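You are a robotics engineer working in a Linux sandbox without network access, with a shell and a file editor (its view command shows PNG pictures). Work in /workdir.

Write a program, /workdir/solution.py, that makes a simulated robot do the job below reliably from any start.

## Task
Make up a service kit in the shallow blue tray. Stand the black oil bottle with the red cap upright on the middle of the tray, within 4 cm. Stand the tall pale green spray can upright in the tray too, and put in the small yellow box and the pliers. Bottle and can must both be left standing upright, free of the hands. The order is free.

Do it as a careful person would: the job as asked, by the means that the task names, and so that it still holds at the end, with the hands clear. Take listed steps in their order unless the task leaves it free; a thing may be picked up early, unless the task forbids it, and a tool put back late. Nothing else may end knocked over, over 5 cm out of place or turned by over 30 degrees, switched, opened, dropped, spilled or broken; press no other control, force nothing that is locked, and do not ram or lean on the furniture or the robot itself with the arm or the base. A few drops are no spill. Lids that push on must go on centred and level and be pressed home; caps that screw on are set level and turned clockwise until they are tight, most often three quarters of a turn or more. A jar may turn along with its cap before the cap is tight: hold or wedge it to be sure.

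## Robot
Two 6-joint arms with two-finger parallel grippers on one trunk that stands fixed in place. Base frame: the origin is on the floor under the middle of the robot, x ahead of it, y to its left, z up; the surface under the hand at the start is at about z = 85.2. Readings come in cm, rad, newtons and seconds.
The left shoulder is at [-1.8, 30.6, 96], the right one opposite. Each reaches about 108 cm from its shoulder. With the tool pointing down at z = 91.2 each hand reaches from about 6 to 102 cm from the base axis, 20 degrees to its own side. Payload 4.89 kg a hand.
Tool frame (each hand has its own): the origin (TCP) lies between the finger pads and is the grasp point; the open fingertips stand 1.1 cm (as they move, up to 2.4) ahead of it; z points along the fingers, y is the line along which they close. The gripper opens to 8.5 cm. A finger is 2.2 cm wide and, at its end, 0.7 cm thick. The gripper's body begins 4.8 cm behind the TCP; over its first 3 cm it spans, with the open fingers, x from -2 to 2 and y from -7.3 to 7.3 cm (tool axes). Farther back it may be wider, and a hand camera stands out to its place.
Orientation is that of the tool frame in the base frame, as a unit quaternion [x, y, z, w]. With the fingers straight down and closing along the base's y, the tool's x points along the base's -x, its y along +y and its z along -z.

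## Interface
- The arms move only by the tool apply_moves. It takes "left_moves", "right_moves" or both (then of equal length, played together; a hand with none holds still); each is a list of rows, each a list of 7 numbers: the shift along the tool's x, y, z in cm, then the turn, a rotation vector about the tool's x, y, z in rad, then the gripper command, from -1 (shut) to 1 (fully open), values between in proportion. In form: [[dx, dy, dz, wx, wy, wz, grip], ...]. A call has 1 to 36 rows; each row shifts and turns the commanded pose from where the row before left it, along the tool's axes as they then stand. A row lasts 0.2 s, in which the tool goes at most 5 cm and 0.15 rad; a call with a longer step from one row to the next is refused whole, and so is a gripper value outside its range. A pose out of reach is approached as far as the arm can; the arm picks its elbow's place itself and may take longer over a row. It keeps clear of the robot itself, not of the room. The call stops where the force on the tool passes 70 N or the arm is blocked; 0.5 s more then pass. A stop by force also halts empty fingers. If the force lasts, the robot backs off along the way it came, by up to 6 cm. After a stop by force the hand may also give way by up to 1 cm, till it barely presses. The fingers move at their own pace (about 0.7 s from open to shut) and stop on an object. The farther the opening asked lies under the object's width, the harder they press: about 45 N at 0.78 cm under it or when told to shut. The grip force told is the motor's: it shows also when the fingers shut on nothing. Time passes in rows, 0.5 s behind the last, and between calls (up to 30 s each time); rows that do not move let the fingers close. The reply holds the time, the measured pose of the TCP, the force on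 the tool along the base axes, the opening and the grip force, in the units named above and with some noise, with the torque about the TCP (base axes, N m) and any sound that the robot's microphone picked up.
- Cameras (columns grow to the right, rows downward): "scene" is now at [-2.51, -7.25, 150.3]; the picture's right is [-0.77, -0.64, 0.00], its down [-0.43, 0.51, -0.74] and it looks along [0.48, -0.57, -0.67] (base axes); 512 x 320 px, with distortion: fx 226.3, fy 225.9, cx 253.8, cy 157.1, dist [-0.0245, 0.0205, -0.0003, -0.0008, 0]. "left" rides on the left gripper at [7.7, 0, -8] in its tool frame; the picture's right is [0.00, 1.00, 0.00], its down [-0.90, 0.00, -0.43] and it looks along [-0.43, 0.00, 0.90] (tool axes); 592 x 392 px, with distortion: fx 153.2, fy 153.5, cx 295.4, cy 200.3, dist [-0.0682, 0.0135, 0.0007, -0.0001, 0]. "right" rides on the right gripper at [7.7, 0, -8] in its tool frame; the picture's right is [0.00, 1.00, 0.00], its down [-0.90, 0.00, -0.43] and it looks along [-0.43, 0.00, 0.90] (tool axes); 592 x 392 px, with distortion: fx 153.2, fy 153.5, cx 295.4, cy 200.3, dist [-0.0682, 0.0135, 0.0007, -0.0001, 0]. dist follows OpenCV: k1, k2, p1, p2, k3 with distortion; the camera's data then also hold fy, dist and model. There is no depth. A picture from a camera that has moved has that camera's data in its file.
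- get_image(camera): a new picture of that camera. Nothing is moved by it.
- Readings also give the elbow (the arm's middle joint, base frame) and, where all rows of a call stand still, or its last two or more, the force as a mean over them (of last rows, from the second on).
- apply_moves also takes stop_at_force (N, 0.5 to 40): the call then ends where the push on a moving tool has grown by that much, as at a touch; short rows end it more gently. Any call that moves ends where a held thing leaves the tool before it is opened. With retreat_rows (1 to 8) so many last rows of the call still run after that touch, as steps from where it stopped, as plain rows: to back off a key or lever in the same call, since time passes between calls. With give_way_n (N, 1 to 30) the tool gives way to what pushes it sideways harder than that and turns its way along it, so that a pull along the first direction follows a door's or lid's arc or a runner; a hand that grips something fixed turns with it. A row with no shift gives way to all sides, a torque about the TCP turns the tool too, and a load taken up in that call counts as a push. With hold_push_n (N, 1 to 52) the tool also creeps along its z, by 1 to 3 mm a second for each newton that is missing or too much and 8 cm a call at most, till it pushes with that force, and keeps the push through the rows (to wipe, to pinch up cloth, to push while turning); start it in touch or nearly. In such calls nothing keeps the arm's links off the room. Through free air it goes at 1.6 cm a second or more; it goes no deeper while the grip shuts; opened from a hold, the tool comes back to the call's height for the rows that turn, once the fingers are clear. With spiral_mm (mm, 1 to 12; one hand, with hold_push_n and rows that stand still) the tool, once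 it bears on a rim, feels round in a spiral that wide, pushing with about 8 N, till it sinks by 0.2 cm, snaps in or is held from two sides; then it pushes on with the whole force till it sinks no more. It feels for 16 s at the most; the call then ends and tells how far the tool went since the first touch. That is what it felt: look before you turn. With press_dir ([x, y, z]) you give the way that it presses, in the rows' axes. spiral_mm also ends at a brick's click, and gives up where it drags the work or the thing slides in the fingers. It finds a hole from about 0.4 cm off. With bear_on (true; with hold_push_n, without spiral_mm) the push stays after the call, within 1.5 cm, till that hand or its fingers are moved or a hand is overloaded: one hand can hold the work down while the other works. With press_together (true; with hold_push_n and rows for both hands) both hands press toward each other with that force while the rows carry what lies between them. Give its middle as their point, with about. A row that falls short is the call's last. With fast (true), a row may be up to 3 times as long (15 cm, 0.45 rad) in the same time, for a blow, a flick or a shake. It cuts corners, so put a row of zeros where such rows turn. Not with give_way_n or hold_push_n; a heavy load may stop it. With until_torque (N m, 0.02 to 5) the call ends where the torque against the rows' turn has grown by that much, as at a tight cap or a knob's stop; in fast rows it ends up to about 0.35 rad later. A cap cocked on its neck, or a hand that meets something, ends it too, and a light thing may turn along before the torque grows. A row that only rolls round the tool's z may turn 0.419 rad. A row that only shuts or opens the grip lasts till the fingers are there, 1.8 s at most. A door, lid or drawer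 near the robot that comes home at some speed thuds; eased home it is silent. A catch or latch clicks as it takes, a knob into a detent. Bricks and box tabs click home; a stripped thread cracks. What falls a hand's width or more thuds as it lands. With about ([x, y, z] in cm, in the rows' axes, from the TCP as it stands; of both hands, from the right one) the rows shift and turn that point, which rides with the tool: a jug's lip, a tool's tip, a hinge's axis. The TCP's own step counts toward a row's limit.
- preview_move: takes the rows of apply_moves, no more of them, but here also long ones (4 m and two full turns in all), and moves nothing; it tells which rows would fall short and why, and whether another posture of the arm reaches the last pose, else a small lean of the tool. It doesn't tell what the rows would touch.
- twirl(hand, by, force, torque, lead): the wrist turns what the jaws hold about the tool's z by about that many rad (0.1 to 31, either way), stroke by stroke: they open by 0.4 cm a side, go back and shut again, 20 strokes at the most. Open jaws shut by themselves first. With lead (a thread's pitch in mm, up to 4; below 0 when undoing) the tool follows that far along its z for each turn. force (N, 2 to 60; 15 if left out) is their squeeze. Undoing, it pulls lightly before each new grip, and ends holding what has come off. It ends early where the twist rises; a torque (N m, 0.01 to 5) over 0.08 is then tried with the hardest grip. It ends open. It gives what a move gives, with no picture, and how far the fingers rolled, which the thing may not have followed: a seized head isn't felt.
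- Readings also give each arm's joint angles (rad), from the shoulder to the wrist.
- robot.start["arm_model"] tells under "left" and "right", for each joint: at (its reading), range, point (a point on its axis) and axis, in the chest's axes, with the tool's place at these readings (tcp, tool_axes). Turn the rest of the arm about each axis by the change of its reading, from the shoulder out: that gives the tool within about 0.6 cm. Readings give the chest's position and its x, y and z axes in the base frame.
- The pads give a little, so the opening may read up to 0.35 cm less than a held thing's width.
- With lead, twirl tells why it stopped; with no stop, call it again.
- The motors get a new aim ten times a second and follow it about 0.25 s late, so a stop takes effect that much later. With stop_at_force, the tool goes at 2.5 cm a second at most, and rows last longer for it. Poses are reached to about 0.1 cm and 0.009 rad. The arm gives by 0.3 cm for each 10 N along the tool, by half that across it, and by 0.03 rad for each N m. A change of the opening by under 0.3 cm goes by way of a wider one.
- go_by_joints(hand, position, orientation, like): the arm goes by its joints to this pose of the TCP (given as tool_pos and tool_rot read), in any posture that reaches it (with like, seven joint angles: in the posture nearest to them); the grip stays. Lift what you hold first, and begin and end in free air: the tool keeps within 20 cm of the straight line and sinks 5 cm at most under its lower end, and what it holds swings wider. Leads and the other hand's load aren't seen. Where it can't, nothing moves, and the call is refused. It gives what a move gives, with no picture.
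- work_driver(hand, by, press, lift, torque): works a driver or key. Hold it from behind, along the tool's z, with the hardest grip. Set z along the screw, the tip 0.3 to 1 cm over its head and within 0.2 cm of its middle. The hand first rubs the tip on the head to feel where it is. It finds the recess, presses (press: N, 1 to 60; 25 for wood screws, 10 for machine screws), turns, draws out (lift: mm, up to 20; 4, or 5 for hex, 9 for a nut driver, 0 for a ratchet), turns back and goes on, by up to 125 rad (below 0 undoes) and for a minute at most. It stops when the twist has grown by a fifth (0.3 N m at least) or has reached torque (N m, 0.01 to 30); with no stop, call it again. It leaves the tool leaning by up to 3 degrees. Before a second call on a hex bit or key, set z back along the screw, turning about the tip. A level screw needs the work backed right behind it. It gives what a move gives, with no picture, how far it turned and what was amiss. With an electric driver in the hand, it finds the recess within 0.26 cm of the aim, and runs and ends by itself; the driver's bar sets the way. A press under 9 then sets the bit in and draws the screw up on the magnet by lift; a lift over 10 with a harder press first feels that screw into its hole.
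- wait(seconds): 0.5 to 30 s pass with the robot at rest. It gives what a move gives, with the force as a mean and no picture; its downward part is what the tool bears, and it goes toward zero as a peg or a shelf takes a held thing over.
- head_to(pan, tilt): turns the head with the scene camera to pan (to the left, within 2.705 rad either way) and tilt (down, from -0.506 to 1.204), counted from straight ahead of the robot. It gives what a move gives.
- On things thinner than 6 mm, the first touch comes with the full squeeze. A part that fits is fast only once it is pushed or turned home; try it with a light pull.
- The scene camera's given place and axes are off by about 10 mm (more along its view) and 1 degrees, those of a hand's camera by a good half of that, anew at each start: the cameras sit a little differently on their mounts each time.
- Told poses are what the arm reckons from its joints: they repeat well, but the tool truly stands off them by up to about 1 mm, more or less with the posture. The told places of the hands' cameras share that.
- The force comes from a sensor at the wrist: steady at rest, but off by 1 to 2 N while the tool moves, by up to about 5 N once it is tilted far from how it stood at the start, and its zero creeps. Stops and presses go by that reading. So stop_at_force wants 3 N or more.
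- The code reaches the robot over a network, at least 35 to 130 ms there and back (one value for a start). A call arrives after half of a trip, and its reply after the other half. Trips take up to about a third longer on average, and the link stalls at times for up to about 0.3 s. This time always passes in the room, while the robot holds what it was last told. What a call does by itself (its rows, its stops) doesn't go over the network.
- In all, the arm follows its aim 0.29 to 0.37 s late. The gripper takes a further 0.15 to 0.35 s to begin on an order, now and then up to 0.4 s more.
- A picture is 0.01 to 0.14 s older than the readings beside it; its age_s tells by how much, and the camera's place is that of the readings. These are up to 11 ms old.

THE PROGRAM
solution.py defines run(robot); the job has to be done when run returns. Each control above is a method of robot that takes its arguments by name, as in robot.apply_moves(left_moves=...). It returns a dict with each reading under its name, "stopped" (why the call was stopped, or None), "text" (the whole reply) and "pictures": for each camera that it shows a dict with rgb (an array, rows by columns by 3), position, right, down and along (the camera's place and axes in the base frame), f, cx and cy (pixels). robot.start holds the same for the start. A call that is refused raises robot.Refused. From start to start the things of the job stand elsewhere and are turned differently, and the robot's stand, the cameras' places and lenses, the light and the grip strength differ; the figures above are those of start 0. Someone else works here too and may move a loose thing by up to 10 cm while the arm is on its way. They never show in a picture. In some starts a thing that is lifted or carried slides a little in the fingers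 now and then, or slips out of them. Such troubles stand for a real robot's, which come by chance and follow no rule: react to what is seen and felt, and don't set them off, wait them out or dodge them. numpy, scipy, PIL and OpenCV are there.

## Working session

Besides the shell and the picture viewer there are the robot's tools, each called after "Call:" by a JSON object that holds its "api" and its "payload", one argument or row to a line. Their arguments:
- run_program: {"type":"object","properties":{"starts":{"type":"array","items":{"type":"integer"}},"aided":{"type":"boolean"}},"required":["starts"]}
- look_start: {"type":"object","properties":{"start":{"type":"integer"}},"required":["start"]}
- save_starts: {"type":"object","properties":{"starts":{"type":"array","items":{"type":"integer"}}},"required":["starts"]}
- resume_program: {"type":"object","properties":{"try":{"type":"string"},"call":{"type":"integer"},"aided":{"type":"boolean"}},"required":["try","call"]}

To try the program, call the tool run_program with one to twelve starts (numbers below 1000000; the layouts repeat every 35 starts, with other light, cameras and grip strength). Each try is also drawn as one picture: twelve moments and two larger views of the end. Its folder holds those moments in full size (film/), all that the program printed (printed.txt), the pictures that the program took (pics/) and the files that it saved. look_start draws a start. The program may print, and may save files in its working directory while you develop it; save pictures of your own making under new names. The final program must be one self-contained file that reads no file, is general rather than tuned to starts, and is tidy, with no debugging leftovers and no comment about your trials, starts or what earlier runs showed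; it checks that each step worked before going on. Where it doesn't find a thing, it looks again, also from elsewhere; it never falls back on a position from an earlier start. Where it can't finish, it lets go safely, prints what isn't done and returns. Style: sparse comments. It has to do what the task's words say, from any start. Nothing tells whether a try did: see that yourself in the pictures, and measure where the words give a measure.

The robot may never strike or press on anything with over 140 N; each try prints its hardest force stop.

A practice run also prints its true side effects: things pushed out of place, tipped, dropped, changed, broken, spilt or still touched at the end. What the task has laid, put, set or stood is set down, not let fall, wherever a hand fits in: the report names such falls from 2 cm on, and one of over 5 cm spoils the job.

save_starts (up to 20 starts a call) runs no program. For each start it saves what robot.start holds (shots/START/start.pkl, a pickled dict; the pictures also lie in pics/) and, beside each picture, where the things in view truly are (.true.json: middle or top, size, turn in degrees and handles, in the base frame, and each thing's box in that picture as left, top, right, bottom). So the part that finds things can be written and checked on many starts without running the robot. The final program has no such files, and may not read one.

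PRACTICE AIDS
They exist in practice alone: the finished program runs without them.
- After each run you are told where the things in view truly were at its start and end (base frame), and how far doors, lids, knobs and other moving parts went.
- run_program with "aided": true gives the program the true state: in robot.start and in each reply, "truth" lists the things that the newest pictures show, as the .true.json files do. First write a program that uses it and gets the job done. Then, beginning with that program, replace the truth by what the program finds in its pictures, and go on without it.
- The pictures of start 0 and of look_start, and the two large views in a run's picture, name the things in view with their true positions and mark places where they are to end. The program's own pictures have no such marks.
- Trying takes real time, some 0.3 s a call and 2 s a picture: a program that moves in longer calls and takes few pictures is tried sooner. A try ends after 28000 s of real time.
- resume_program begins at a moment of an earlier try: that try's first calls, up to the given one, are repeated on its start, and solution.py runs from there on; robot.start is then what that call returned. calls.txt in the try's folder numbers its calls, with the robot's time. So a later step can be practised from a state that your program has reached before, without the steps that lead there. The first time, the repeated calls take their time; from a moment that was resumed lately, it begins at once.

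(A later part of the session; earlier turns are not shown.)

```bash
cd /workdir && cat src/d_find.py
```

```text
# ---------------------------------------------------------------- finding things

def dense(outline, n=4):
    return np.linspace(outline, np.roll(outline, -1, 0), n, endpoint=False, axis=1).reshape(-1, outline.shape[-1])


# the convex, coloured parts by which a thing is known
PARTS = {
    "tray": [("blue", np.r_[dense(ring(*TRAY_HALF, TRAY_CORNER, TRAY_HEIGHT - 0.2)), dense(ring(19.2, 11.7, 2.4, 0.1))])],
    "bottle": [("red", drum(1.97, 20.4, 22.6))],
    "can": [("purple", drum(1.33, 21.4, 23.4)), ("green", drum(3.15, 0.3, 18.7))],
    "box": [("yellow", np.array(list(itertools.product((-1.3, 1.3), (-1.5, 1.5), (0, 8.5)))))],
}
CAN_TOP = np.r_[drum(3.2, 18.3, 19.0), drum(1.4, 21.0, 23.6)]
UPRIGHT = standing(0, 0, z=0)
LYING = {name: Pose(height * UP, turn([np.pi / 2, 0, 0])) for name, height in (("bottle", 2.9), ("can", 3.25), ("box", 1.45))}
SLACK = {"tray": 0.5, "bottle": 0.2, "can": 0.2, "box": 0.2}

Sighting = namedtuple("Sighting", "pose score")


def patch_at(view, colour, points):
    """The colour patch that lies where these points show, and the pixels that they should fill."""
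    labels, stats, _ = view.patches[colour]
    shape = view.silhouette(points) & view.free
    overlap = np.bincount(labels[shape], minlength=len(stats))
    mine = overlap > 0.3 * np.minimum(stats[:, 4], shape.sum())
    mine[0] = False
    return mine[labels], shape


def edge_rays(view, patch):
    """Rays to the patch's convex edge, without the stretches where the hand or the picture's border cuts it."""
    contours = cv2.findContours(patch.view(np.uint8), cv2.RETR_EXTERNAL, cv2.CHAIN_APPROX_NONE)[0]
    if not contours:
        return np.zeros((0, 3))
    x, y = np.concatenate(contours)[:, 0].T
    rays = unit(view.camera.rays[y, x])
    on_edge = (outside_by(rays, rays) > -2.0 / view.camera.matrix[0, 0]) & view.inner[y, x]
    return rays[on_edge][::max(1, on_edge.sum() // 50)]


def outside_by(rays, points):
    """The angle by which each ray passes outside the points' convex outline."""
    ahead = points[:, 2] > 0.15 * np.linalg.norm(points, axis=1)
    points = points[ahead] if ahead.sum() > 5 else points
    flat = np.c_[points[:, :2] / np.maximum(points[:, 2:], 0.1 * np.linalg.norm(points, axis=1, keepdims=True)), np.ones(len(points))]
    hull = flat[cv2.convexHull(np.float32(flat[:, :2]), returnPoints=False)[:, 0]]
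    return (rays @ unit(np.cross(np.roll(hull, -1, 0), hull)).T).max(1)


def agreement(name, pose, view):
    """How well the picture shows the thing at this pose, and what share of it is in sight."""
    scores, shares = [], []
    for colour, points in PARTS[name]:
        points = apply(pose, points)
        patch, shape = patch_at(view, colour, points)
        if colour == "green":
            shape &= patch | ~(view.silhouette(apply(pose, CAN_TOP)) | view.masks["purple"])
        if shape.sum() > 12:
            scores.append((patch & shape).sum() / (patch | shape).sum())
        shares.append(view.sample(view.logs, points)[1].mean() * (shape.sum() > 12))
    return (np.average(scores) if scores else 0.0), np.mean(shares)


def edge_match(name, pose, view):
    """The share of the patch's edge that lies on the thing's outline."""
    colour, points = PARTS[name][0]
    points = apply(pose, points)
    rays, local = edge_rays(view, patch_at(view, colour, points)[0]), view.local(points)
    misses = np.abs(outside_by(rays, local) - 0.005) * np.linalg.norm(local.mean(0))
    return (misses < 0.7).sum() / max(len(rays), 15)


def displacement(name, one, other):
    """How far the thing's outline has moved between two poses."""
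    points = PARTS[name][-1][1]
    return np.linalg.norm(apply(one, points)[:, None] - apply(other, points), axis=-1).min(1).max()


ON_LEVEL, ANY_WAY = np.eye(6)[[0, 1, 5]], np.eye(6)


def fit(name, pose, views, rounds=2, ways=ON_LEVEL, about=None, trust=0.02):
    """Moves the thing in these ways (rows of shift and turn) till its outlines lie on the patches' edges."""
    for scale in SLACK[name] * np.array([6.0, 2.0, 1.0])[-rounds:]:
        edges = [(view, points, edge_rays(view, patch_at(view, colour, apply(pose, points))[0]))
                 for view in views for colour, points in PARTS[name]]
        edges = [edge for edge in edges if len(edge[2]) > 5]
        middle = apply(pose, PARTS[name][0][1]).mean(0) if about is None else about

        def moved(by):
            by = by[1:] @ ways
            R = turn(by[3:] / 10)
            return Pose(middle + by[:3] + R @ (pose.p - middle), R @ pose.R)

        def misses(by):
            out, there, blur = [trust * by[1:], 0.3 * by[:1]], moved(by), 0.005 + 0.005 * by[0]
            for view, points, rays in edges:
                local = view.local(apply(there, points))
                out.append((outside_by(rays, local) - blur) * np.linalg.norm(local.mean(0)))
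            return np.concatenate(out)

        pose = moved(optimize.least_squares(misses, np.zeros(1 + len(ways)), loss="cauchy", f_scale=scale,
                                            jac=slopes(misses), max_nfev=12, ftol=1e-3).x)
    return pose


def slopes(function, step=0.02):
    return lambda x: (np.array([function(x + d) for d in step * np.eye(len(x))]) - function(x)).T / step


def guesses(name, view, rest, level):
    """A pose for each patch that has about the size of one of the thing's parts."""
    for colour, points in PARTS[name]:
        middle = apply(rest, points).mean(0)
        _, stats, centres = view.patches[colour]
        for area, centre in zip(stats[1:, 4], centres[1:]):
            if area < 10:
                continue
            spot = view.on_level(centre, level(BENCH * UP) + middle[2])
            if np.linalg.norm(spot - view.pose.p) > 160:
                continue
            options = []
            for yaw in np.arange(12) * np.pi / 6:
                pose = compose(standing(*(spot - turn_z(yaw) @ middle)[:2], yaw, level(spot)), rest)
                shape = view.silhouette(apply(pose, points)) & view.free
                if not 0.2 < area / (shape.sum() + 1) < 2.2:
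                    break
                options.append((agreement(name, pose, view)[0], yaw, pose))
                if rest is UPRIGHT and (name in ("bottle", "can") or yaw > 2.5):
                    break
            if options:
                yield max(options)[2]


def sightings(name, view, level, where, lying=False):
    for rest in (UPRIGHT, LYING[name]) if lying and name in LYING else (UPRIGHT,):
        for pose in guesses(name, view, rest, level):
            if where(pose.p):
                pose = fit(name, pose, [view], rounds=3)
                score, share = agreement(name, pose, view)
                if score > 0.4 and share > 0.3 and where(pose.p):
                    yield Sighting(pose, score)


def locate(name, views, level, where, lying=False):
    """The pose that the views agree on best, or None."""
    found = [s.pose for view in views for s in sightings(name, view, level, where, lying)]
    if not found:
        return None
    table = np.array([[agreement(name, pose, view) for view in views] for pose in found])
    best = np.argmax(((table[..., 0] ** 2 - 0.1) * table[..., 1]).sum(1))
    backers = [view for view, (score, share) in zip(views, table[best]) if score > 0.3 and share > 0.2]
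    pose = fit(name, found[best], backers)
    scores = np.array([agreement(name, pose, view) for view in views])
    return Sighting(turned_bottle(pose, views) if name == "bottle" else pose, (scores[:, 0] * scores[:, 1]).sum())


def turned_bottle(pose, views):
    """Turns the bottle about its cap till its pale labels and black sides are where the pictures show them."""
    pairs = []
    for side, half, low, high in ((1, 4.5, 2.5, 11.3), (-1, 4.7, 6.2, 15.3)):
        edges = [(x, z, 0, out) for x in np.linspace(-3.6, 3.6, 5) for z, out in ((low, -1.0), (high, 1.0))]
        edges += [(s * half, z, s * 0.5, 0) for s in (-1, 1) for z in np.linspace(low + 1, high - 1, 4)]
        pairs += [[(x - dx, side * 2.7, z - dz), (x + dx, side * 2.7, z + dz), (0, side, 0)] for x, z, dx, dz in edges]
    on, off, normals = np.array(pairs).transpose(1, 0, 2)
    black = np.array([(s * x, y, z) for s in (-1, 1) for x, z in ((4.9, 15), (3.8, 17)) for y in (-1.7, 0, 1.7)])
    cap = apply(pose, np.array([[0, 0, 21.5]]))[0]
    spins = turn_z(np.arange(120) * np.pi / 60)
    poses = Pose(cap + spins @ (pose.p - cap), spins @ pose.R)
    on, off, black, normals = apply(poses, on), apply(poses, off), apply(poses, black), normals @ np.swapaxes(poses.R, 1, 2)
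    total = np.zeros(len(spins))
    for view in views:
        (pale, seen), (dark, seen_too), (body, seen_body) = (view.sample(view.logs, points) for points in (on, off, black))
        facing = np.clip((unit(view.pose.p - on) * normals).sum(-1) * 5, 0, 1) * seen * seen_too
        total += (facing * np.clip(pale[..., 0] - dark[..., 0], -0.3, 0.8)).sum(1)
        total -= (seen_body * np.clip(body.max(-1) - np.log(70), 0, 0.4)).sum(1)
    return nth(poses, np.argmax(ndimage.gaussian_filter1d(total, 1.0, mode="wrap")))


SLEEVES = [np.array([[-4.8, 2.1], [-5.7, 2.45], [-6.6, 2.7], [-7.5, 2.9], [-8.4, 3.05], [-9.2, 3.05], [-10, 2.95]]),
           np.c_[np.linspace(-3.8, -8.5, 7), np.linspace(-1.7, -1.9, 7)]]
HEAD = np.array([(x, y) for x in (-0.6, 0.3, 1.2, 2.1) for y in (-0.6, 0, 0.6)] + [(3, 0), (3.8, 0)])
HEAD_FLANKS = np.array([(x, y) for x in (-0.6, 0.7, 2, 3.3) for y in (-1.7, 1.7)] + [(5.2, 0), (-2, 0)])
OVERTURNED = Pose(1.2 * UP, turn([np.pi, 0, 0]))


def stencils(spread):
    """For each sleeve and the head: the map to look in, points on it and points beside it."""
    out = []
    for sleeve, angle in zip(SLEEVES, (-spread / 2, spread / 2)):
        R = turn_z(angle)[:2, :2]
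        out.append((0, sleeve @ R.T, np.r_[sleeve + [0, 1.2], sleeve - [0, 1.2]] @ R.T))
    return out + [(1, HEAD, HEAD_FLANKS)]


def pliers_maps(views, grid, in_tray):
    """How much each cell stands out from its ground like a blue sleeve and like the steel head."""
    maps = []
    for view in views:
        logs, seen = view.sample(view.logs, grid)
        blue, light = logs[..., 2] - logs[..., 0], logs.mean(-1)
        blue, light = (a - cv2.medianBlur(np.uint8(np.clip(a * 60 + shift, 0, 255)), 17) / 60 + shift / 60
                       for a, shift in ((blue, 100), (light, -100)))
        pair = np.clip(np.where(in_tray, [-light, -blue], [blue, light]) / 0.35, 0, 1)
        maps.append(np.ma.masked_array(pair, [~seen | (unit(view.pose.p - grid)[..., 2] < 0.45)] * 2))
    return np.float32(np.ma.median(np.ma.stack(maps), 0).filled(0))


def locate_pliers(views, level, middle, half, step=0.3):
    grid = level_grid(middle, half + 12, step, BENCH)
    grid[..., 2] = level(grid) + 0.7
    maps = pliers_maps(views, grid, grid[..., 2] > BENCH + 0.9)
    rough = np.array([cv2.GaussianBlur(layer, (0, 0), 0.8) for layer in maps])

    def score(sample, yaw, side, spread):
        R = turn_z(yaw)[:2, :2] * [1, side] / step
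        one, other, head = (sample(layer, on @ R.T) - sample(layer, off @ R.T) for layer, on, off in stencils(spread))
        return np.minimum(one, other) + 0.25 * (one + other) + 0.5 * head - 0.2 * abs(spread)

    pad = int(12 / step)
    size = len(grid) - 2 * pad

    def everywhere(layer, offsets):
        return sum(rough[layer, i:i + size, j:j + size] for i, j in pad + np.rint(offsets).astype(int)) / len(offsets)

    peaks = []
    for yaw, side, spread in itertools.product(np.arange(60) * np.pi / 30, (1, -1), (0, 0.22, 0.44)):
        scores = score(everywhere, yaw, side, spread)
        peaks.append((scores.max(), *(pad + np.array(np.unravel_index(scores.argmax(), scores.shape))), yaw * 20, spread * 10, side))

    def polish(start, side):
        def cost(x):
            return -score(lambda layer, at: ndimage.map_coordinates(maps[layer], (x[:2] + at).T, order=1).mean(),
                          x[2] / 20, side, np.clip(x[3] / 10, 0, 0.56))
        best = optimize.minimize(cost, start, method="Nelder-Mead",
                                 options=dict(initial_simplex=start + np.eye(5, 4), xatol=0.05, fatol=0.002))
        return (-best.fun, *best.x[:3], side)

    value, i, j, yaw, side = max(polish(np.array(peak[1:5]), peak[5]) for peak in sorted(peaks)[-5:])
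    spot = grid[0, 0] + [i * step, j * step, 0]
    return Sighting(compose(standing(*spot[:2], yaw / 20, level(spot)), UPRIGHT if side > 0 else OVERTURNED), value)


def swung_pliers(pose, view):
    """The held pliers' pose, found by swinging them about the fingers' line; unchanged if the picture doesn't tell."""
    pivot = apply(pose, np.array([[0, 0, 0.6]]))[0]
    swings = turn(np.outer(np.radians(np.arange(-80, 81, 4)), view.tool.R[:, 1]))
    poses = Pose(pivot + swings @ (pose.p - pivot), swings @ pose.R)
    on = np.c_[np.concatenate(SLEEVES), np.full(14, 0.6)]
    ends = np.c_[[sleeve[-1] - [1.4, 0] for sleeve in SLEEVES], [0.6, 0.6]]

    def contrast(on, off):
        (a, seen_a), (b, seen_b) = (view.sample(view.logs, apply(poses, points)) for points in (on, off))
        bluer, darker = (a - b) @ [-1, 0, 1], (b - a).mean(-1)
        return np.clip(np.where(b @ [-1, 0, 1] > 0.3, darker, bluer) / 0.3, 0, 1) * seen_a * seen_b

    scores = np.minimum(contrast(on, on + [0, 1.1, 0]), contrast(on, on - [0, 1.1, 0])).mean(1)
    scores += 0.3 * contrast(on[[6, 13]], ends).mean(1) - 0.002 * np.abs(np.arange(-20, 21))
    log("swing", np.argmax(scores) * 4 - 80, scores.max(), scores[20])
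    best = np.argmax(scores)
    return nth(poses, best) if scores[best] > max(0.45, scores[18:23].max() + 0.1) else pose
```

```bash
cd /workdir && cat src/d_map.py src/e_room.py src/f_plan.py
```

```text
# ---------------------------------------------------------------- everything else on the bench

BASELINE = 6.0


def stereo_ranges(main, other, rays, focal=150.0, search=80):
    """The range along each of the main view's rays; NaN where the two views don't match."""
    x = unit(other.pose.p - main.pose.p)
    y = unit(np.cross(main.pose.R[:, 2], x))
    R = np.c_[x, y, np.cross(x, y)]
    local = rays @ R
    at = local[..., :2] / local[..., 2:] * focal
    low, high = np.maximum(at.min((0, 1)), -340) - [search, 0], np.minimum(at.max((0, 1)), 340)
    u, v = np.meshgrid(np.arange(low[0], high[0]), np.arange(low[1], high[1]))
    plane = np.dstack([u, v, np.full(u.shape, focal)]) @ R.T
    (a, seen_a), (b, seen_b) = (view.sample(np.uint8(np.clip((view.logs - 2.9) * 95, 0, 255)), view.pose.p + plane)
                                for view in (main, other))
    matcher = cv2.StereoSGBM_create(0, search, 5, P1=600, P2=2400, disp12MaxDiff=1, preFilterCap=31, uniquenessRatio=10,
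                                    speckleWindowSize=60, speckleRange=1, mode=cv2.STEREO_SGBM_MODE_HH4)
    shift = matcher.compute(a, b).astype(np.float32) / 16
    columns = np.clip(np.arange(shift.shape[1]) - np.rint(shift).astype(int), 0, shift.shape[1] - 1)
    shift[~seen_a | ~np.take_along_axis(seen_b, columns, 1) | (shift < 2)] = np.nan
    shift = cv2.remap(shift, np.float32(at - low), None, cv2.INTER_NEAREST, borderValue=np.nan)
    return focal * np.linalg.norm(other.pose.p - main.pose.p) / shift / local[..., 2]


class Clutter:
    """A height map, in 1 cm cells, of what is neither the robot nor a thing of the job."""

    def __init__(self, middle, half=65, top=42):
        self.origin = np.array([middle[0] - half, middle[1] - half, BENCH - 3])
        self.cells = self.origin + np.moveaxis(np.mgrid[:2 * half, :2 * half, :top], 0, -1)
        self.solid, self.empty = np.zeros((2,) + self.cells.shape[:3], np.float32)

    def add(self, station, is_known):
        """Takes in a station's views: cells vote solid just behind the surface seen, and empty before it."""
        main = station[-1]
        rays = unit(main.camera.rays) @ main.pose.R.T
        one, other = (stereo_ranges(main, view, rays) for view in station[:-1])
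        ranges = np.where(np.abs(1 / one - 1 / other) < 0.007 / BASELINE, (one + other) / 2, np.nan)
        valid = np.isfinite(ranges)
        known = np.zeros(ranges.shape, np.float32)
        known[valid] = is_known(main.pose.p + rays[valid] * ranges[valid, None])
        at = np.float32(main.project(self.cells).reshape(len(self.cells), -1, 2))
        ranges, known = (cv2.remap(np.float32(image), at, None, cv2.INTER_NEAREST, borderValue=np.nan).reshape(self.solid.shape)
                         for image in (ranges, known))
        far = np.linalg.norm(self.cells - main.pose.p, axis=-1)
        weight = np.minimum(45 / far, 1.2) ** 2
        self.solid += weight * ((far > ranges - 0.5) & (far < ranges + 2.5) & (known == 0))
        self.empty += weight * (far < ranges - 0.7)

    def settle(self, things_distance):
        solid = (self.solid > 0.9) & (self.solid > self.empty)
        self.bench = self.cells[:, :, 0, :2][ndimage.binary_opening(solid[:, :, 1:5].any(2), np.ones((5, 5)))]
        solid[solid] = things_distance(self.cells[solid]) > 1.5
        solid[:, :, :6] = False
        labels = ndimage.label(solid)[0]
        solid &= np.bincount(labels.ravel())[labels] > 40
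        steps = np.arange(solid.shape[2])
        self.heights = ndimage.grey_closing(ndimage.median_filter((solid * steps).max(2), 3), 3)
        under = (steps <= self.heights[..., None]) & (self.heights > 0)[..., None]
        under[0, 0, 0] = True
        self.field = np.float32(ndimage.distance_transform_edt(~under) - ndimage.distance_transform_edt(under) + under - 0.5)

    def distance(self, points):
        at = points - self.origin
        within = np.clip(at, 0, np.array(self.field.shape) - 1)
        return ndimage.map_coordinates(self.field, np.moveaxis(within, -1, 0), order=1) + np.linalg.norm(at - within, axis=-1)


# ---------------------------------------------------------------- clearance and paths

Grip = namedtuple("Grip", "hand opening held", defaults=(None,))  # held: (name, its pose in the tool frame)
LINKS = len(Arm.RADII)


class Room:
    """What is where, and how much room a hand's pose leaves."""

    def __init__(self, arms, cameras):
        self.arms, self.cameras = arms, cameras
        self.things, self.resting = {}, {}
        self.clutter = self.bounds = None

    def fence(self, discs):
        """Keeps the arms over the area that these discs (x, y, radius) span: beyond it there may be walls."""
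        outward = ring(1, 1, 1, 0, 32)[:, :2]
        self.bounds = outward, (discs[:, :2] @ outward.T + discs[:, 2:]).max(0)

    def within(self, points):
        outward, limits = self.bounds
        return (limits - points[..., :2] @ outward.T).min(-1)

    def with_things(self, **moved):
        room = copy.copy(self)
        room.things = {name: pose for name, pose in {**self.things, **moved}.items() if pose is not None}
        return room

    def body(self, grip, tool):
        arm = self.arms[grip.hand]
        q, ok, links = arm.solve(tool)
        hand = hand_balls(grip.opening, self.cameras[grip.hand])
        points, radii = np.concatenate([links, apply(tool, hand[:, :3])], -2), np.r_[arm.RADII, hand[:, 3]]
        return q, ok, points, radii

    def to_things(self, points, apart_from=()):
        return np.min([distance_to(name, pose, points) for name, pose in self.things.items() if name not in apart_from]
                      + [np.full(points.shape[:-1], 20.0)], 0)

    def gaps(self, grip, tools, target=None, may_rest=True):
        """Each ball's gap at each tool pose, less a margin for what isn't known exactly; the balls; the joints."""
        q, ok, points, radii = self.body(grip, tools)
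        own, knuckles = len(radii), LINKS + FINGER_BALLS
        margin = np.r_[np.full(LINKS, 0.7), np.full(own - LINKS, 0.4)]
        if grip.held:
            balls = BALLS[grip.held[0]]
            points = np.concatenate([points, apply(compose(tools, grip.held[1]), balls[:, :3])], 1)
            radii, margin = np.r_[radii, balls[:, 3]], np.r_[margin, np.full(len(balls), 0.3)]
        gap = np.minimum(self.within(points), self.to_things(points, (target, grip.held and grip.held[0])))
        if self.clutter:
            gap[:, 2:] = np.minimum(gap[:, 2:], self.clutter.distance(points[:, 2:]))
        above = points[..., 2] - BENCH
        above[:, :2] += 5
        above[:, LINKS:knuckles] += 5
        above[:, knuckles:own] += 1
        above[:, own:] += 5 if may_rest else 0.7
        gap = np.minimum(gap, above)
        trunk = np.hypot(points[..., 0] + 3, points[..., 1]) - 6
        gap = np.minimum(gap, trunk) - radii - margin

        outer = np.r_[LINKS - 3:LINKS, LINKS + 8:len(radii)]
        own_arm = np.linalg.norm(points[:, outer, None] - points[:, None, :11], axis=-1) - radii[outer, None] - radii[:11]
        gap[:, outer] = np.minimum(gap[:, outer], own_arm.min(2) + 0.5)
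        for hand, (other, other_radii) in self.resting.items():
            if hand != grip.hand:
                large = other_radii > 2
                apart = np.linalg.norm(points[:, :, None] - other[large], axis=-1) - np.maximum(other_radii[large], 8)
                gap = np.minimum(gap, apart.min(2) - radii - 1)
        if target in self.things:
            rest = np.r_[:LINKS, knuckles:own]
            touch = distance_to(target, self.things[target], points[:, rest]) - radii[rest]
            gap[:, rest] = np.minimum(gap[:, rest], 4 * (touch - 0.15))
        gap[~ok] = -20
        return gap, points, q

    def clearance(self, grip, tools, target=None):
        ok = self.arms[grip.hand].solve(tools)[1]
        least = np.full(ok.shape, -20.0)
        if ok.any():
            least[ok] = self.gaps(grip, nth(tools, ok), target)[0].min(1)
        return least

    def swing_gaps(self, grip, start, tools):
        """The shoulder's least gap as it swings round from the start to each pose, whatever the route."""
        arm, angles = self.arms[grip.hand], np.linspace(-2.9, 2.9, 291)
        gaps = self.to_things(arm.shoulder(angles), (grip.held and grip.held[0],)) - arm.RADII[0] - 0.7
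        at = np.clip(np.searchsorted(angles, arm.solve(start)[0][0]), 1, len(angles) - 1)
        gaps = np.where(gaps >= gaps[at - 1:at + 1].min(), np.maximum(gaps, 0.5), gaps)
        least = np.r_[np.minimum.accumulate(gaps[:at][::-1])[::-1], np.minimum.accumulate(gaps[at:])]
        return np.interp(arm.solve(tools)[0][..., 0], angles, least)

    def path_gap(self, grip, path, enough, target=None):
        """The least gap along the path. A ball that is in a tight spot at either end may stay as near to it."""
        gap, points, q = self.gaps(grip, path, target, may_rest=False)
        if gap[1:].min(initial=0) <= -20 or np.abs(np.diff(q, axis=0)).max(initial=0) > 0.6:
            return -20.0
        credit = 0
        for end in (0, -1):
            near = np.clip(2 - np.linalg.norm(points - points[end], axis=-1) / 5, 0, 1)
            credit = np.maximum(credit, (enough - gap[end] + 0.25) * near * (gap > gap[end] - 0.25))
        return (gap + credit)[1:].min()

    def route(self, grip, start, goal, lowest=BENCH, enough=2.5):
        """Up, across and down, no higher than needed. Returns the legs and their clearance."""
        across = np.cross(UP, unit((goal.p - start.p) * [1, 1, 0]))
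        base = max(lowest, min(start.p[2], goal.p[2]))
        options = sorted(itertools.product((0, 1.5, 3, 4, 5, 6.5, 8, 11, 15, 20, 26, 33), (0, 6, -6, 13, -13), (0, 1)),
                         key=lambda o: o[0] + 0.4 * abs(o[1]) + 8 * o[2])
        best = (None, -np.inf)
        for rise, bow, long_way in options:
            a, b = (self.arms[grip.hand].raised(q, max(base + rise - q.p[2], 0)) for q in (start, goal))
            middle = line(a, b, bow * across, long_way)
            if not self.arms[grip.hand].solve(middle)[1][1:].all():
                continue
            legs = [line(start, a), middle, line(b, goal)]
            gap = self.path_gap(grip, join(legs), enough)
            if gap >= enough:
                return legs, gap
            if gap > best[1] + 0.2:
                best = (legs, gap)
        return best


def line(start, goal, bow=0.0, long_way=False):
    """Poses from start to goal; the turn about the vertical is kept apart, so that upright stays upright."""
    spin = heading(goal.R @ start.R.T)
    if long_way:
        spin -= np.copysign(2 * np.pi, spin)
    rest = turn_between(start.R, turn_z(-spin) @ goal.R)
    steps = max((np.linalg.norm(goal.p - start.p) + np.linalg.norm(bow)) / 2.0, (abs(spin) + np.linalg.norm(rest)) / 0.12)
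    t = np.linspace(0, 1, int(np.ceil(steps)) + 1 + (steps == 0))[:, None]
    return Pose(start.p + t * (goal.p - start.p) + np.sin(np.pi * t) * bow, turn_z(spin * t[:, 0]) @ turn(t * rest) @ start.R)


def pieces(path, most):
    """The path cut into even pieces of at most so many steps."""
    steps = len(path.p) - 1
    cuts = np.linspace(0, steps, 1 + int(np.ceil(steps / max(most, 1)))).round().astype(int)
    return [nth(path, slice(a, b + 1)) for a, b in zip(cuts, cuts[1:])]


def timed(path, speed, spin):
    """The path resampled to one pose a row, with a gentle start and end."""
    angles = Rotation.from_matrix(np.swapaxes(path.R[:-1], 1, 2) @ path.R[1:]).as_rotvec()
    cost = np.maximum(np.linalg.norm(np.diff(path.p, axis=0), axis=1) / speed, np.linalg.norm(angles, axis=1) / spin)
    clock = np.r_[0, np.cumsum(cost + 1e-9)]
    rows = 0 if clock[-1] < 0.01 else int(np.ceil(clock[-1])) + (2 if clock[-1] > 1 else 0)
    pace = np.minimum(1, np.minimum(np.arange(rows), np.arange(rows)[::-1]) / 3 + 1 / 3)
    at = np.interp(np.cumsum(pace) / max(pace.sum(), 1e-9) * clock[-1], clock, np.arange(len(clock)))
    i = np.minimum(at.astype(int), len(cost) - 1)
    t = (at - i)[:, None]
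    return Pose(path.p[i] + t * (path.p[i + 1] - path.p[i]), path.R[i] @ turn(t * angles[i]))


def camera_poses(room, grip, start, eyes, aims):
    """Tool poses within reach that put the camera at the eyes with the aims in the free part of its picture,
    and the effort of getting there."""
    eyes, aims = (np.repeat(a, 12, 0) for a in np.broadcast_arrays(eyes, aims))
    spins = np.arange(len(eyes)) * np.pi / 6
    z = unit(aims - eyes)
    x = unit(np.cross(np.c_[np.sin(spins), -np.cos(spins), 0 * spins], z))
    R = np.stack([x, np.cross(z, x), z], -1)
    tools = Pose(eyes - R @ room.cameras[grip.hand], R)
    q, ok, _ = room.arms[grip.hand].solve(tools)
    ok &= (z[:, 2] < -0.55) & (np.abs(q[:, 5]) < 2.6) & (room.swing_gaps(grip, start, tools) > 0.4)
    return nth(tools, ok), effort(room.arms[grip.hand], start, nth(tools, ok))


def effort(arm, start, tools):
    return np.abs(arm.solve(tools)[0] - arm.solve(start)[0]) @ [2, 1, 1, 1, 1, 1.5]


# ---------------------------------------------------------------- grips and places

ORDER = ("pliers", "box", "can", "bottle")
HOVER = 7.0
ABOVE_ALL = BENCH + 28
WIDTH = {"bottle": 4.0, "can": 6.5, "box": 2.8, "pliers": 2.0}
APPROACH = {"bottle": 7.2, "can": FULL_OPEN, "box": 6.4, "pliers": 4.8}
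RELEASE = {"bottle": 6.2, "can": FULL_OPEN, "box": 5.2, "pliers": 3.8}
MIDDLE = {"bottle": (0, 0, 9), "can": (0, 0, 10), "box": (0, 0, 4.25), "pliers": (-3, 0.5, 0.6)}
ALL_ROUND = np.arange(24) * np.pi / 12

Plan = namedtuple("Plan", "tool legs gap merit")


def backed(tools, by):
    return Pose(tools.p - by * tools.R[..., 2], tools.R)


def lowest_point(name, pose):
    return (apply(pose, BALLS[name][:, :3])[:, 2] - BALLS[name][:, 3]).min()


def grips(name, pose):
    """Tool poses that take hold of the thing, and how much each is disliked."""
    if name == "bottle":
        rows = [((0, 0, 21.3), yaw, lean, 0.012 * abs(lean)) for yaw in ALL_ROUND for lean in range(-60, 61, 15)]
    elif name == "can":
        rows = [((0, 0, height), yaw, side * lean, cost + 0.3 * (side < 0)) for yaw in ALL_ROUND for side in (1, -1)
                for height, lean, cost in ((16.8, 55, 0.3), (15.5, 65, 0), (14.5, 78, 0.2))]
    elif name == "box" and lean_of(pose.R) < 0.5:
        rows = [((0, 0, 6.2), yaw, lean, 0.012 * abs(lean)) for yaw in ALL_ROUND[::6] for lean in range(-60, 61, 15)]
    else:
        long_axis = pose.R[:, 2 if name == "box" else 0]
        point = apply(pose, np.array([(0.1, 0, 0.6) if name == "pliers" else MIDDLE[name]]))[0]
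        pose = standing(*point[:2], np.arctan2(long_axis[1], long_axis[0]), lowest_point(name, pose))
        rows = [((0, 0, 0.1 + 1.1 * np.sin(np.radians(abs(lean)))) - finger_reach(WIDTH[name]) * tool_axes(yaw, np.radians(lean))[:, 2],
                 yaw, lean, 0.004 * lean ** 2 + 0.8 * (name == "pliers" and yaw == 0)) for yaw in (0, np.pi) for lean in range(-32, 33, 8)]
    tools = stack([Pose(np.array(point, float), tool_axes(yaw, np.radians(lean))) for point, yaw, lean, _ in rows])
    return compose(pose, tools), np.array([row[3] for row in rows])


def in_tray(name, pose, tray):
    """How far the thing keeps within the tray's walls."""
    x, y, _ = np.moveaxis(apply(compose(invert(tray), pose), BALLS[name][:, :3]), -1, 0)
    return (-outline_distance(x, y, *TRAY_HALF, TRAY_CORNER) - 1.0 - BALLS[name][:, 3]).min(-1)


def is_done(name, things):
    if name not in things or "tray" not in things:
        return False
    pose, tray = things[name], things["tray"]
    if name == "bottle" and np.linalg.norm((pose.p - tray.p)[:2]) > 2.8:
        return False
    return in_tray(name, pose, tray) > -0.8 and (name in ("box", "pliers") or lean_of(pose.R) < 0.1)


def at_rest(name, R):
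    """The nearest orientation in which the thing may be set down."""
    axes = {"box": np.r_[R.T, -R.T], "pliers": np.array([R[:, 2], -R[:, 2]])}.get(name, R.T[2:])
    axis = axes[np.argmax(axes[:, 2])]
    return turn(unit(np.cross(axis, UP)) * np.arccos(np.clip(axis[2], -1, 1))) @ R


def in_the_way(room, name, spots):
    """Dislike of spots that things still to come will need: the flat pliers get the end that the bottle comes in by."""
    things, tray = room.things, room.things["tray"]
    to_come = [other for other in ORDER if other != name and other in things and not is_done(other, things)]
    side = np.sign((things["bottle"].p - tray.p) @ tray.R[:, 0]) if "bottle" in to_come else 0
    at_that_end = side * (spots - tray.p) @ tray.R[:, 0] > 0
    if name == "pliers":
        return 1.5 * ~at_that_end * bool({"box", "can"} & set(to_come))
    costs = 1.5 * at_that_end * ("pliers" in to_come)
    for other in {"bottle", "can"} & set(to_come):
        lane = np.linspace(things[other].p, tray.p, 20)
        costs = costs + 0.15 * np.clip(14 - np.linalg.norm(spots[:, None] - lane, axis=-1).min(1), 0, None)
    return costs


def places(room, name, pose):
    """Poses for the thing in the tray, turned about the vertical from pose, and how much each is disliked."""
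    tray, rest = room.things["tray"], at_rest(name, pose.R)
    if name == "bottle":
        spots = apply(tray, np.array([(0, 0, 0), (1.5, 0, 0), (-1.5, 0, 0), (0, 1.5, 0), (0, -1.5, 0)]))
        costs = np.linalg.norm(spots - tray.p, axis=1)
    else:
        spots = apply(tray, np.array([(side * x, y, 0) for side in (1, -1) for x in (10.5, 12, 13.5, 15)
                                      for y in (-7, -5, -2.5, 0, 2.5, 5, 7)]))
        costs = in_the_way(room, name, spots)
    spots, costs = np.repeat(spots, 24, 0), np.repeat(costs, 24)
    across = rest[:, np.argmin(np.abs(rest[2]) + [0, 0.1, 0.2])]
    R = np.tile(turn_z(ALL_ROUND + heading(tray.R) - np.arctan2(across[1], across[0])), (len(spots) // 24, 1, 1)) @ rest
    p = spots - (R @ MIDDLE[name]) * [1, 1, 0]
    p[:, 2] = TRAY_FLOOR - lowest_point(name, Pose(np.zeros(3), rest))
    poses = Pose(p, R)
    keep = in_tray(name, poses, tray) > 0.9
    if name != "bottle":
        balls = apply(poses, BALLS[name][:, :3])
        off_middle = (np.linalg.norm((balls - tray.p)[..., :2], axis=-1) - BALLS[name][:, 3]).min(1)
        keep &= off_middle > 7.5
        costs = costs + 0.25 * np.clip(10 - off_middle, 0, None)
    return nth(poses, keep), costs[keep]


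def strain(arm, tools):
    """Dislike of postures near the ends of the arm's reach and of its joints' ranges."""
    q = arm.solve(tools)[0]
    return np.clip(0.3 - np.minimum(q - arm.LOW, arm.HIGH - q), 0, None).sum(-1) * 4


def worth(gaps):
    return np.where(gaps > 0, 2.2 * np.sqrt(np.clip(gaps, 0, 2.5)), 5 * gaps - 1)


def rank_places(room, grip, start):
    """Tool poses that set the held thing down, best first; their gaps and merits."""
    name, in_hand = grip.held
    arm = room.arms[grip.hand]
    poses, costs = places(room, name, compose(start, in_hand))
    tools = compose(poses, invert(in_hand))
    swing = room.swing_gaps(grip, start, tools)
    keep = arm.solve(tools)[1] & arm.solve(backed(tools, HOVER))[1] & (swing > -0.5)
    tools, costs, swing = nth(tools, keep), costs[keep], swing[keep]
    gaps = np.minimum(room.clearance(grip._replace(opening=RELEASE[name]), tools), swing + 1)
    gaps = np.minimum(gaps, room.clearance(Grip(grip.hand, RELEASE[name]), backed(tools, HOVER), name))
    merits = worth(gaps) - costs - 0.06 * effort(arm, start, tools) - strain(arm, tools)
    order = np.argsort(-merits)
    return nth(tools, order), gaps[order], merits[order]


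def plan_carry(room, grip, start, tries=4):
    tools, gaps, merits = rank_places(room, grip, start)
    best = None
    for i in range(min(tries, len(gaps))):
        if best and best.merit > merits[i] - 0.4:
            break
        goal = shifted(nth(tools, i), 2.5 * UP)
        legs, gap = room.route(grip, start, goal, enough=1.0)
        if legs:
            height = legs[1].p[0, 2] - tools.p[i, 2]
            merit = merits[i] - 0.1 * max(height - 5, 0) + 3 * min(gap - 1, 0)
            if not best or merit > best.merit:
                best = Plan(nth(tools, i), legs, min(gap, gaps[i]), merit)
    return best


def plan_pick(room, hand, start, name):
    """The grip from which the thing can best be brought to a place in the tray, with the route to above it."""
    arm, pose, empty = room.arms[hand], room.things[name], Grip(hand, APPROACH[name])
    tools, costs = grips(name, pose)
    gaps = np.min([room.clearance(empty, backed(tools, by), name) for by in (0, HOVER / 2, HOVER)]
                  + [room.swing_gaps(empty, start, backed(tools, HOVER)) + 0.5], 0)
    merits = worth(gaps) - costs - 0.04 * effort(arm, start, tools) - strain(arm, tools)
    options = []
    for i in np.argsort(-merits):
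        if gaps[i] < -1 or (len(options) > 3 and merits[i] + 3.3 < sorted(o[0] for o in options)[-3]) or len(options) > 30:
            break
        grip = Grip(hand, WIDTH[name], (name, compose(invert(nth(tools, i)), pose)))
        place_merits = rank_places(room, grip, nth(tools, i))[2]
        if len(place_merits):
            options.append((merits[i] + place_merits[0], i, grip))
    best = None
    for promise, i, grip in sorted(options, reverse=True)[:5]:
        if best and best.merit > promise - 0.5:
            break
        tool = nth(tools, i)
        near = np.linalg.norm(start.p - backed(tool, HOVER).p) < 8
        for lowest in (BENCH,) if near else (ABOVE_ALL, BENCH):
            legs, gap = room.route(empty, start, backed(tool, HOVER), lowest)
            if gap > 0.5:
                break
        carry = gap > 0 and plan_carry(room, grip, shifted(tool, UP), tries=2)
        if carry and (not best or merits[i] + carry.merit > best.merit):
            best = Plan(tool, legs, min(gaps[i], gap, carry.gap), merits[i] + carry.merit)
    return best
```

```bash
cd /workdir && cat src/g_job.py
```

```text
# ---------------------------------------------------------------- the job

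SURE = {"tray": 0.6, "bottle": 0.6, "can": 0.8, "box": 0.6, "pliers": 0.8}


class Trouble(Exception):
    pass


class Job:
    def __init__(self, robot):
        self.robot, self.state = robot, dict(robot.start)
        pictures = robot.start["pictures"]
        self.cameras = {name: Camera(pictures[name], self.tool(name) if name in HANDS else None) for name in pictures}
        self.room = Room({hand: Arm(hand, robot.start) for hand in HANDS}, {hand: self.cameras[hand].mount.p for hand in HANDS})
        self.views = [View(self.cameras[name], pictures[name], FULL_OPEN) for name in pictures]
        self.asked = dict.fromkeys(HANDS, FULL_OPEN)
        self.hand, self.held, self.apparent, self.doubted = None, None, None, set()
        self.known_free = np.concatenate([np.c_[points[:, :2], radii + 8] for points, radii in map(self.body, HANDS)]
                                         + [[(*arm.base[:2], 26) for arm in self.room.arms.values()]])

    # ---- moving

    def tool(self, hand=None):
        hand = hand or self.hand
        return Pose(np.array(self.state[f"{hand}_tool_pos"], float), Rotation.from_quat(self.state[f"{hand}_tool_rot"]).as_matrix())

    def opening(self, hand=None):
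        return float(np.clip(self.state[f"{hand or self.hand}_opening"], 0, FULL_OPEN))

    def grip(self, hand=None):
        return Grip(hand or self.hand, self.opening(hand), self.held)

    def body(self, hand):
        return self.room.body(self.grip(hand), self.tool(hand))[2:]

    def play(self, rows, hand=None, **options):
        hand = hand or self.hand
        rows = [[*map(float, row), 2 * self.asked[hand] / FULL_OPEN - 1] for row in rows]
        self.state.update(self.robot.apply_moves(**{f"{hand}_moves": rows}, **options))
        return self.state["stopped"]

    def follow(self, legs, speed=4.0, spin=0.13, hand=None, **options):
        """Moves along the legs. Returns why it was stopped, if it was."""
        calls = [[]]
        for leg in legs:
            for piece in pieces(leg, len(leg.p) * 24 / (len(timed(leg, speed, spin).p) + 1)):
                poses = timed(piece, speed, spin)
                if len(calls[-1]) + len(poses.p) > 36:
                    calls.append([])
                calls[-1] += [nth(poses, i) for i in range(len(poses.p))]
        for call in filter(None, calls):
            poses = stack([self.tool(hand)] + call)
            steps = compose(invert(nth(poses, slice(-1))), nth(poses, slice(1, None)))
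            stopped = self.play(np.c_[steps.p, Rotation.from_matrix(steps.R).as_rotvec()], hand, **options)
            if stopped:
                return stopped
            if np.linalg.norm(self.tool(hand).p - call[-1].p) > 1.5:
                return "the arm fell short"
        return None

    def move(self, legs, **options):
        stopped = self.follow(legs, **options)
        if stopped:
            raise Trouble(stopped)

        self.asked[self.hand] = opening
        self.play(np.zeros((3, 6)))

    # ---- looking

    def look(self, name=None):
        name = name or self.hand
        picture = self.robot.get_image(camera=name)["pictures"][name]
        return View(self.cameras[name], picture, self.opening(name) if name in HANDS else None)

    def level(self, points):
        inside = False
        if "tray" in self.room.things:
            x, y, _ = np.moveaxis((points - self.room.things["tray"].p) @ self.room.things["tray"].R, -1, 0)
            inside = outline_distance(x, y, *TRAY_HALF, TRAY_CORNER) < -1
        return np.where(inside, TRAY_FLOOR, BENCH + 0 * points[..., 0])

    def middle(self):
        return np.mean([pose.p for pose in self.room.things.values()], 0)

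    def refence(self):
        discs = [self.known_free, np.reshape([(*pose.p[:2], 15) for pose in self.room.things.values()], (-1, 3))]
        if self.room.clutter:
            discs.append(np.c_[self.room.clutter.bench, np.full(len(self.room.clutter.bench), 5)])
        self.room.fence(np.concatenate(discs))

    def find(self, name, views, middle, reach, lying=False):
        if name == "pliers":
            return locate_pliers(views, self.level, middle, reach)
        return locate(name, views, self.level if name != "tray" else lambda p: BENCH,
                      lambda p: p[0] > 10 and np.linalg.norm((p - middle)[:2]) < reach, lying)

    def take_stock(self, views):
        things = self.room.things
        for name in PARTS:
            found = self.find(name, views, *((things["tray"].p, 70) if "tray" in things else (np.zeros(3), 135)))
            if found and found.score > SURE[name]:
                things[name] = found.pose
        if self.hand and self.cameras[self.hand].calibrated:
            found = self.find("pliers", views, self.middle(), 50)
            if found.score > SURE["pliers"]:
                things["pliers"] = found.pose
        self.refence()

    def prepare(self):
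        """Gets a first idea of where the work is, picks the nearer hand, and takes the other one out of its way."""
        self.take_stock(self.views)
        for pan in (0.0, -0.7, 0.7, -1.4, 1.4):
            if len(self.room.things) < 2:
                self.state.update(self.robot.head_to(pan=pan, tilt=0.75))
                self.views.append(self.look("scene"))
                self.take_stock(self.views)
        if not self.room.things:
            raise Trouble("none of the things is in sight")
        self.hand = min(HANDS, key=lambda hand: np.linalg.norm(self.room.arms[hand].base - self.middle()))
        for hand in HANDS:
            tool = self.tool(hand)
            self.follow([line(tool, shifted(tool, max(BENCH + 39 - tool.p[2], 0) * UP))], hand=hand)
        for hand in set(HANDS) - {self.hand}:
            arm = self.room.arms[hand]
            self.follow([line(self.tool(hand), Pose(arm.base + [36, 12, 28] * arm.mirror, self.tool(hand).R))], hand=hand)
            self.room.resting[hand] = self.body(hand)

    def stereo_poses(self, tool):
        axes = tool.R @ self.cameras[self.hand].mount.R
        return [shifted(tool, -BASELINE * axes[..., 0]), shifted(tool, -BASELINE * axes[..., 1]), tool]

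    def next_station(self, seen, focus, spread, stereo=False):
        """Goes to the clear place that adds most to what the views have shown around the focus points."""
        middle, camera = np.mean(focus, 0), self.cameras[self.hand]
        spots = np.concatenate([level_grid(middle, 54, 9, BENCH + height).reshape(-1, 3) for height in (0, 21)])
        weight = np.exp(-(np.linalg.norm((spots[:, None] - focus)[..., :2], axis=-1).min(1) / spread) ** 2)
        weight *= np.clip((spots[:, 0] - np.min(focus, 0)[0]) / 10 + 1, 0, 1)
        eyes = np.concatenate([level_grid(middle, 42, 7, BENCH + height).reshape(-1, 3) for height in (46, 52)])
        aims = np.concatenate([share * middle + (1 - share) * (eyes * [1, 1, 0] + BENCH * UP) for share in (0.2, 0.7)])
        tools, efforts = camera_poses(self.room, self.grip(), self.tool(), np.tile(eyes, (2, 1)), aims)

        def sight(poses):
            rays = spots - poses.p[:, None]
            x, y = np.moveaxis(camera.project(rays @ poses.R), -1, 0) / np.reshape(camera.rays.shape[1::-1], (2, 1, 1))
            rays = unit(rays)
            return rays, np.clip((-rays[..., 2] - 0.4) * 4, 0, 1) * (np.abs(x - 0.5) < 0.42) * (y > 0.08) * (y < 0.62)

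        rays, shown = sight(compose(tools, camera.mount))
        novelty, unlike = np.ones(shown.shape), np.ones(len(efforts))
        for view in seen:
            old_rays, old = sight(stack([view.pose]))
            novelty *= 1 - old * (0.3 + 0.7 * np.exp(-((rays - old_rays) ** 2).sum(-1) / 0.25))
            unlike = np.minimum(unlike, np.linalg.norm(tools.R[..., 1] - view.tool.R[:, 1], axis=1))
        gain = (shown * novelty) @ weight
        merit = gain / gain.max(initial=1e-9) + 0.3 * unlike * stereo - 0.02 * efforts
        for batch in np.array_split(np.argsort(-merit), 1 + len(merit) // 200):
            stops = self.stereo_poses(nth(tools, batch))[0 if stereo else 2:]
            for i in np.flatnonzero(np.min([self.room.clearance(self.grip(), poses) for poses in stops], 0) > 0.5)[:2]:
                legs, gap = self.room.route(self.grip(), self.tool(), nth(stops[0], i), BENCH + 34)
                if gap > 0.4:
                    self.move(legs)
                    views = [self.look()]
                    for poses in stops[1:]:
                        self.move([line(self.tool(), nth(poses, i))])
                        views.append(self.look())
                    return views
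        raise Trouble("no place to look from")

    def survey(self):
        """Looks the bench over from several sides: calibrates the camera, finds the things, maps the rest."""
        room, camera = self.room, self.cameras[self.hand]
        stations, mains = [], []
        while len(stations) < 5 or (len(room.things) < 5 and len(stations) < 9):
            focus = np.array([pose.p for pose in room.things.values()])
            stations.append(self.next_station(mains, focus, 22 if len(room.things) == 5 else 40, stereo=True))
            mains.append(stations[-1][-1])
            if len(stations) in (3, 5, 7):
                calibrate(camera, mains + [view for view in self.views if view.camera is camera], self.middle())
            self.take_stock(mains + [view for view in self.views if view.camera is camera or not camera.calibrated])
        clutter, arm = Clutter(self.middle()), room.arms[self.hand]
        for station in stations:
            for view in station[:-1]:
                view.update()
            links = np.r_[arm.solve(station[-1].tool)[2], [arm.base]][::2]
            radii = np.r_[arm.RADII, 9][::2]
            clutter.add(station, lambda x: (room.to_things(x) < 2) | (np.linalg.norm(x[:, None] - links, axis=-1) < radii + 4).any(1)
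                        | (np.linalg.norm(x - arm.base, axis=-1) < 15))
        clutter.settle(room.to_things)
        room.clutter = clutter
        self.refence()

    def search(self, names):
        """Looks for these things afresh, from more and more sides, till the views agree on where they are."""
        things, views, names = self.room.things, [], list(names)
        last = {name: things.get(name, things["tray"]).p for name in names}
        self.asked[self.hand] = FULL_OPEN
        while names and len(views) < 7:
            views += self.next_station(views, np.array([last[name] for name in names]), 10 + 3 * len(views))
            for name in names[:] if len(views) > 1 else ():
                found = self.find(name, views, last[name], min(8 * len(views), 36), lying=True)
                if found and found.score > SURE[name]:
                    things[name] = found.pose
                    names.remove(name)
        for name in set(names) - {"tray"}:
            things.pop(name, None)
        self.doubted.clear()
        self.refence()

    def watch(self):
        """Takes a picture, and follows the things that it shows to have moved."""
        view, things = self.look(), self.room.things
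        for name in (name for name in PARTS if name in things and not (self.held and name == self.held[0])):
            judge = edge_match if name == "tray" else lambda *args: agreement(*args)[0]
            score = judge(name, things[name], view)
            found = self.find(name, [view], things[name].p, 20, lying=True) if score < 0.5 else None
            if found and found.score > 0.4 and displacement(name, things[name], found.pose) > (3.0 if name == "tray" else 1.5):
                log("watch", name, score, judge(name, found.pose, view), found.pose.p)
                if judge(name, found.pose, view) > max(0.6, score + 0.25):
                    things[name] = found.pose
                    self.doubted.add(name)
        return view

    # ---- picking up

    def check_ahead(self):
        view = self.watch()
        if self.doubted:
            raise Trouble(f"moved: {', '.join(sorted(self.doubted))}")
        return view

    def refit(self, name, view):
        """The thing's pose from close by."""
        old = self.room.things[name]
        if name == "pliers":
            pose, score = locate_pliers([view], self.level, old.p, 3)
        else:
            pose = fit(name, old, [view], rounds=3, trust=1.0 if name == "can" else 0.02)
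            score = agreement(name, pose, view)[0]
        if name in ("bottle", "can") and lean_of(old.R) < 0.5:
            pose = Pose(pose.p, old.R)
        log("refit", name, score, pose.p - old.p, heading(pose.R @ old.R.T))
        if score < 0.45:
            self.doubted.add(name)
            raise Trouble(f"the {name} isn't where it was")
        return pose

    def reach_for(self, name, plan):
        """Goes to just short of the thing, looking on the way. Returns the pose in which to take hold."""
        for _ in range(3):
            self.asked[self.hand] = APPROACH[name]
            self.move(plan.legs[:2])
            for piece in pieces(plan.legs[2], 6):
                if len(plan.legs[2].p) > 3:
                    self.check_ahead()
                self.move([piece], speed=2.5)
            pose = self.refit(name, self.check_ahead())
            change, self.room.things[name] = compose(pose, invert(self.room.things[name])), pose
            tool = compose(change, plan.tool)
            if np.linalg.norm(tool.p - plan.tool.p) < 1.0 and abs(heading(change.R)) < 0.15:
                self.move([line(self.tool(), backed(tool, HOVER))], speed=1.5)
                return tool
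            plan = plan_pick(self.room, self.hand, self.tool(), name)
            if not plan:
                break
        raise Trouble(f"no way to take hold of the {name}")

    def pick(self, name, plan):
        tool = self.reach_for(name, plan)
        try:
            for by in (HOVER / 2, 0):
                self.move([line(self.tool(), backed(tool, by))], speed=1.0, stop_at_force=6)
                if np.linalg.norm(self.refit(name, self.check_ahead()).p - self.room.things[name].p) > 1.3:
                    raise Trouble(f"the {name} has moved")
            self.set_grip(0.0)
            log("grip", name, self.opening())
            if abs(self.opening() - WIDTH[name]) > 0.8:
                raise Trouble(f"the fingers missed the {name}")
        except Trouble:
            self.doubted.add(name)
            self.let_go(name)
            raise
        self.held = name, compose(invert(self.tool()), self.room.things[name])
        pose, view = self.room.things[name], self.look()
        pose = swung_pliers(pose, view) if name == "pliers" else fit(name, pose, [view], ways=np.eye(6)[:3])
        self.apparent = compose(invert(self.tool()), pose)
        self.carry([line(self.tool(), shifted(self.tool(), UP))], speed=0.5)

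    def let_go(self, name):
        self.set_grip(max(RELEASE[name], self.asked[self.hand]))
        self.held = None
        self.follow([line(self.tool(), backed(self.tool(), HOVER))], speed=1.5)

    # ---- setting down

    def carry(self, legs, **options):
        """Moves with the thing in the hand. Returns why it was stopped, if it was."""
        name, in_hand = self.held
        stopped = self.follow(legs, **options)
        self.room.things[name] = compose(self.tool(), in_hand)
        if "left the tool" in str(stopped) or self.opening() < WIDTH[name] - 1.0:
            spot = apply(self.room.things[name], np.array([MIDDLE[name]]))[0]
            self.room.things[name], self.held = standing(*spot[:2], z=self.level(spot)), None
            self.doubted.add(name)
            self.follow([line(self.tool(), backed(self.tool(), 3))], speed=1.5)
            raise Trouble(f"the {name} slipped out")
        return stopped

    def shifted_in_hand(self):
        """Looks at the held thing, and follows it if it has slid or swung in the fingers."""
        name, tool, view = self.held[0], self.tool(), self.watch()
        old = compose(tool, self.apparent)
        if name == "pliers":
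            new = swung_pliers(old, view)
        else:
            line_of_fingers, pads = tool.R[:, 1], tool.p + tool.R[:, 2]
            new = fit(name, old, [view], 3, np.array([np.r_[UP, 0, 0, 0], np.r_[0, 0, 0, 0.2 * line_of_fingers]]), pads)
            log("hold", name, self.opening(), agreement(name, old, view)[0], agreement(name, new, view)[0], new.p - old.p, turn_between(old.R, new.R))
            if agreement(name, new, view)[0] < agreement(name, old, view)[0] + 0.03:
                return False
        if np.abs(apply(new, BALLS[name][:, :3]) - apply(old, BALLS[name][:, :3])).max() < 0.5:
            return False
        change = compose(compose(invert(tool), new), invert(self.apparent))
        self.held, self.apparent = (name, compose(change, self.held[1])), compose(change, self.apparent)
        return True

    def touch_down(self, depth):
        """Lowers the held thing till it bears on something; False if it meets nothing within that depth."""
        return bool(self.carry([line(self.tool(), shifted(self.tool(), -depth * UP))], speed=0.25, stop_at_force=4))

    def place(self, name):
        self.shifted_in_hand()
        for patience in range(6, 0, -1):
            self.doubted.clear()
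            plan = plan_carry(self.room, self.grip(), self.tool())
            if not plan or plan.gap < -1:
                break
            log("carry", plan.gap, plan.tool.p, plan.legs[1].p[0, 2] - plan.tool.p[2])
            for piece in (piece for leg in plan.legs for piece in pieces(leg, 9)):
                stopped = self.carry([piece], speed=2.5, spin=0.1)
                if self.shifted_in_hand() or self.doubted or stopped:
                    break
            else:
                touched = self.touch_down(4.5)
                log("down", touched, self.tool().p - plan.tool.p)
                if self.tool().p[2] < plan.tool.p[2] + (0.8 if patience > 4 else 2.0):
                    self.room.things[name] = compose(plan.tool, self.held[1])
                    self.let_go(name)
                    self.watch()
                    return
                self.carry([line(self.tool(), shifted(self.tool(), 1.5 * UP))], speed=1.0)
                self.shifted_in_hand()
        raise Trouble(f"no way to set the {name} down in the tray")

    # ---- the whole

    def next_plan(self, names):
        options = []
        for name in names:
            plan = plan_pick(self.room, self.hand, self.tool(), name)
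            if plan:
                options.append((plan.gap, name, plan))
                if plan.gap > 0.5:
                    break
        log("options", [(n, round(g, 1), np.round(p.tool.R[:, 2], 1).tolist()) for g, n, p in options])
        if not options or max(options)[0] < -0.5:
            raise Trouble("no clear way to go on")
        return max(options)[1:]

    def undone(self):
        return [name for name in ORDER if not is_done(name, self.room.things)]

    def work(self):
        self.prepare()
        self.survey()
        for _ in range(16):
            try:
                log("things", {n: np.round([*p.p, heading(p.R), lean_of(p.R)], 2).tolist() for n, p in self.room.things.items()})
                if not self.undone():
                    self.search(self.room.things)
                    if not self.undone():
                        return
                if self.doubted or len(self.room.things) < 5:
                    self.search(self.doubted | set(ORDER) - set(self.room.things))
                if self.undone():
                    name, plan = self.next_plan([name for name in self.undone() if name in self.room.things])
                    self.pick(name, plan)
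                    self.place(name)
            except Trouble as trouble:
                log("TROUBLE", trouble)
                if self.held or "clear way" in str(trouble):
                    return


def run(robot):
    job = Job(robot)
    job.work()
    log("things", {n: np.round([*p.p, heading(p.R), lean_of(p.R)], 2).tolist() for n, p in job.room.things.items()})
    print("Not done:", job.undone())
```

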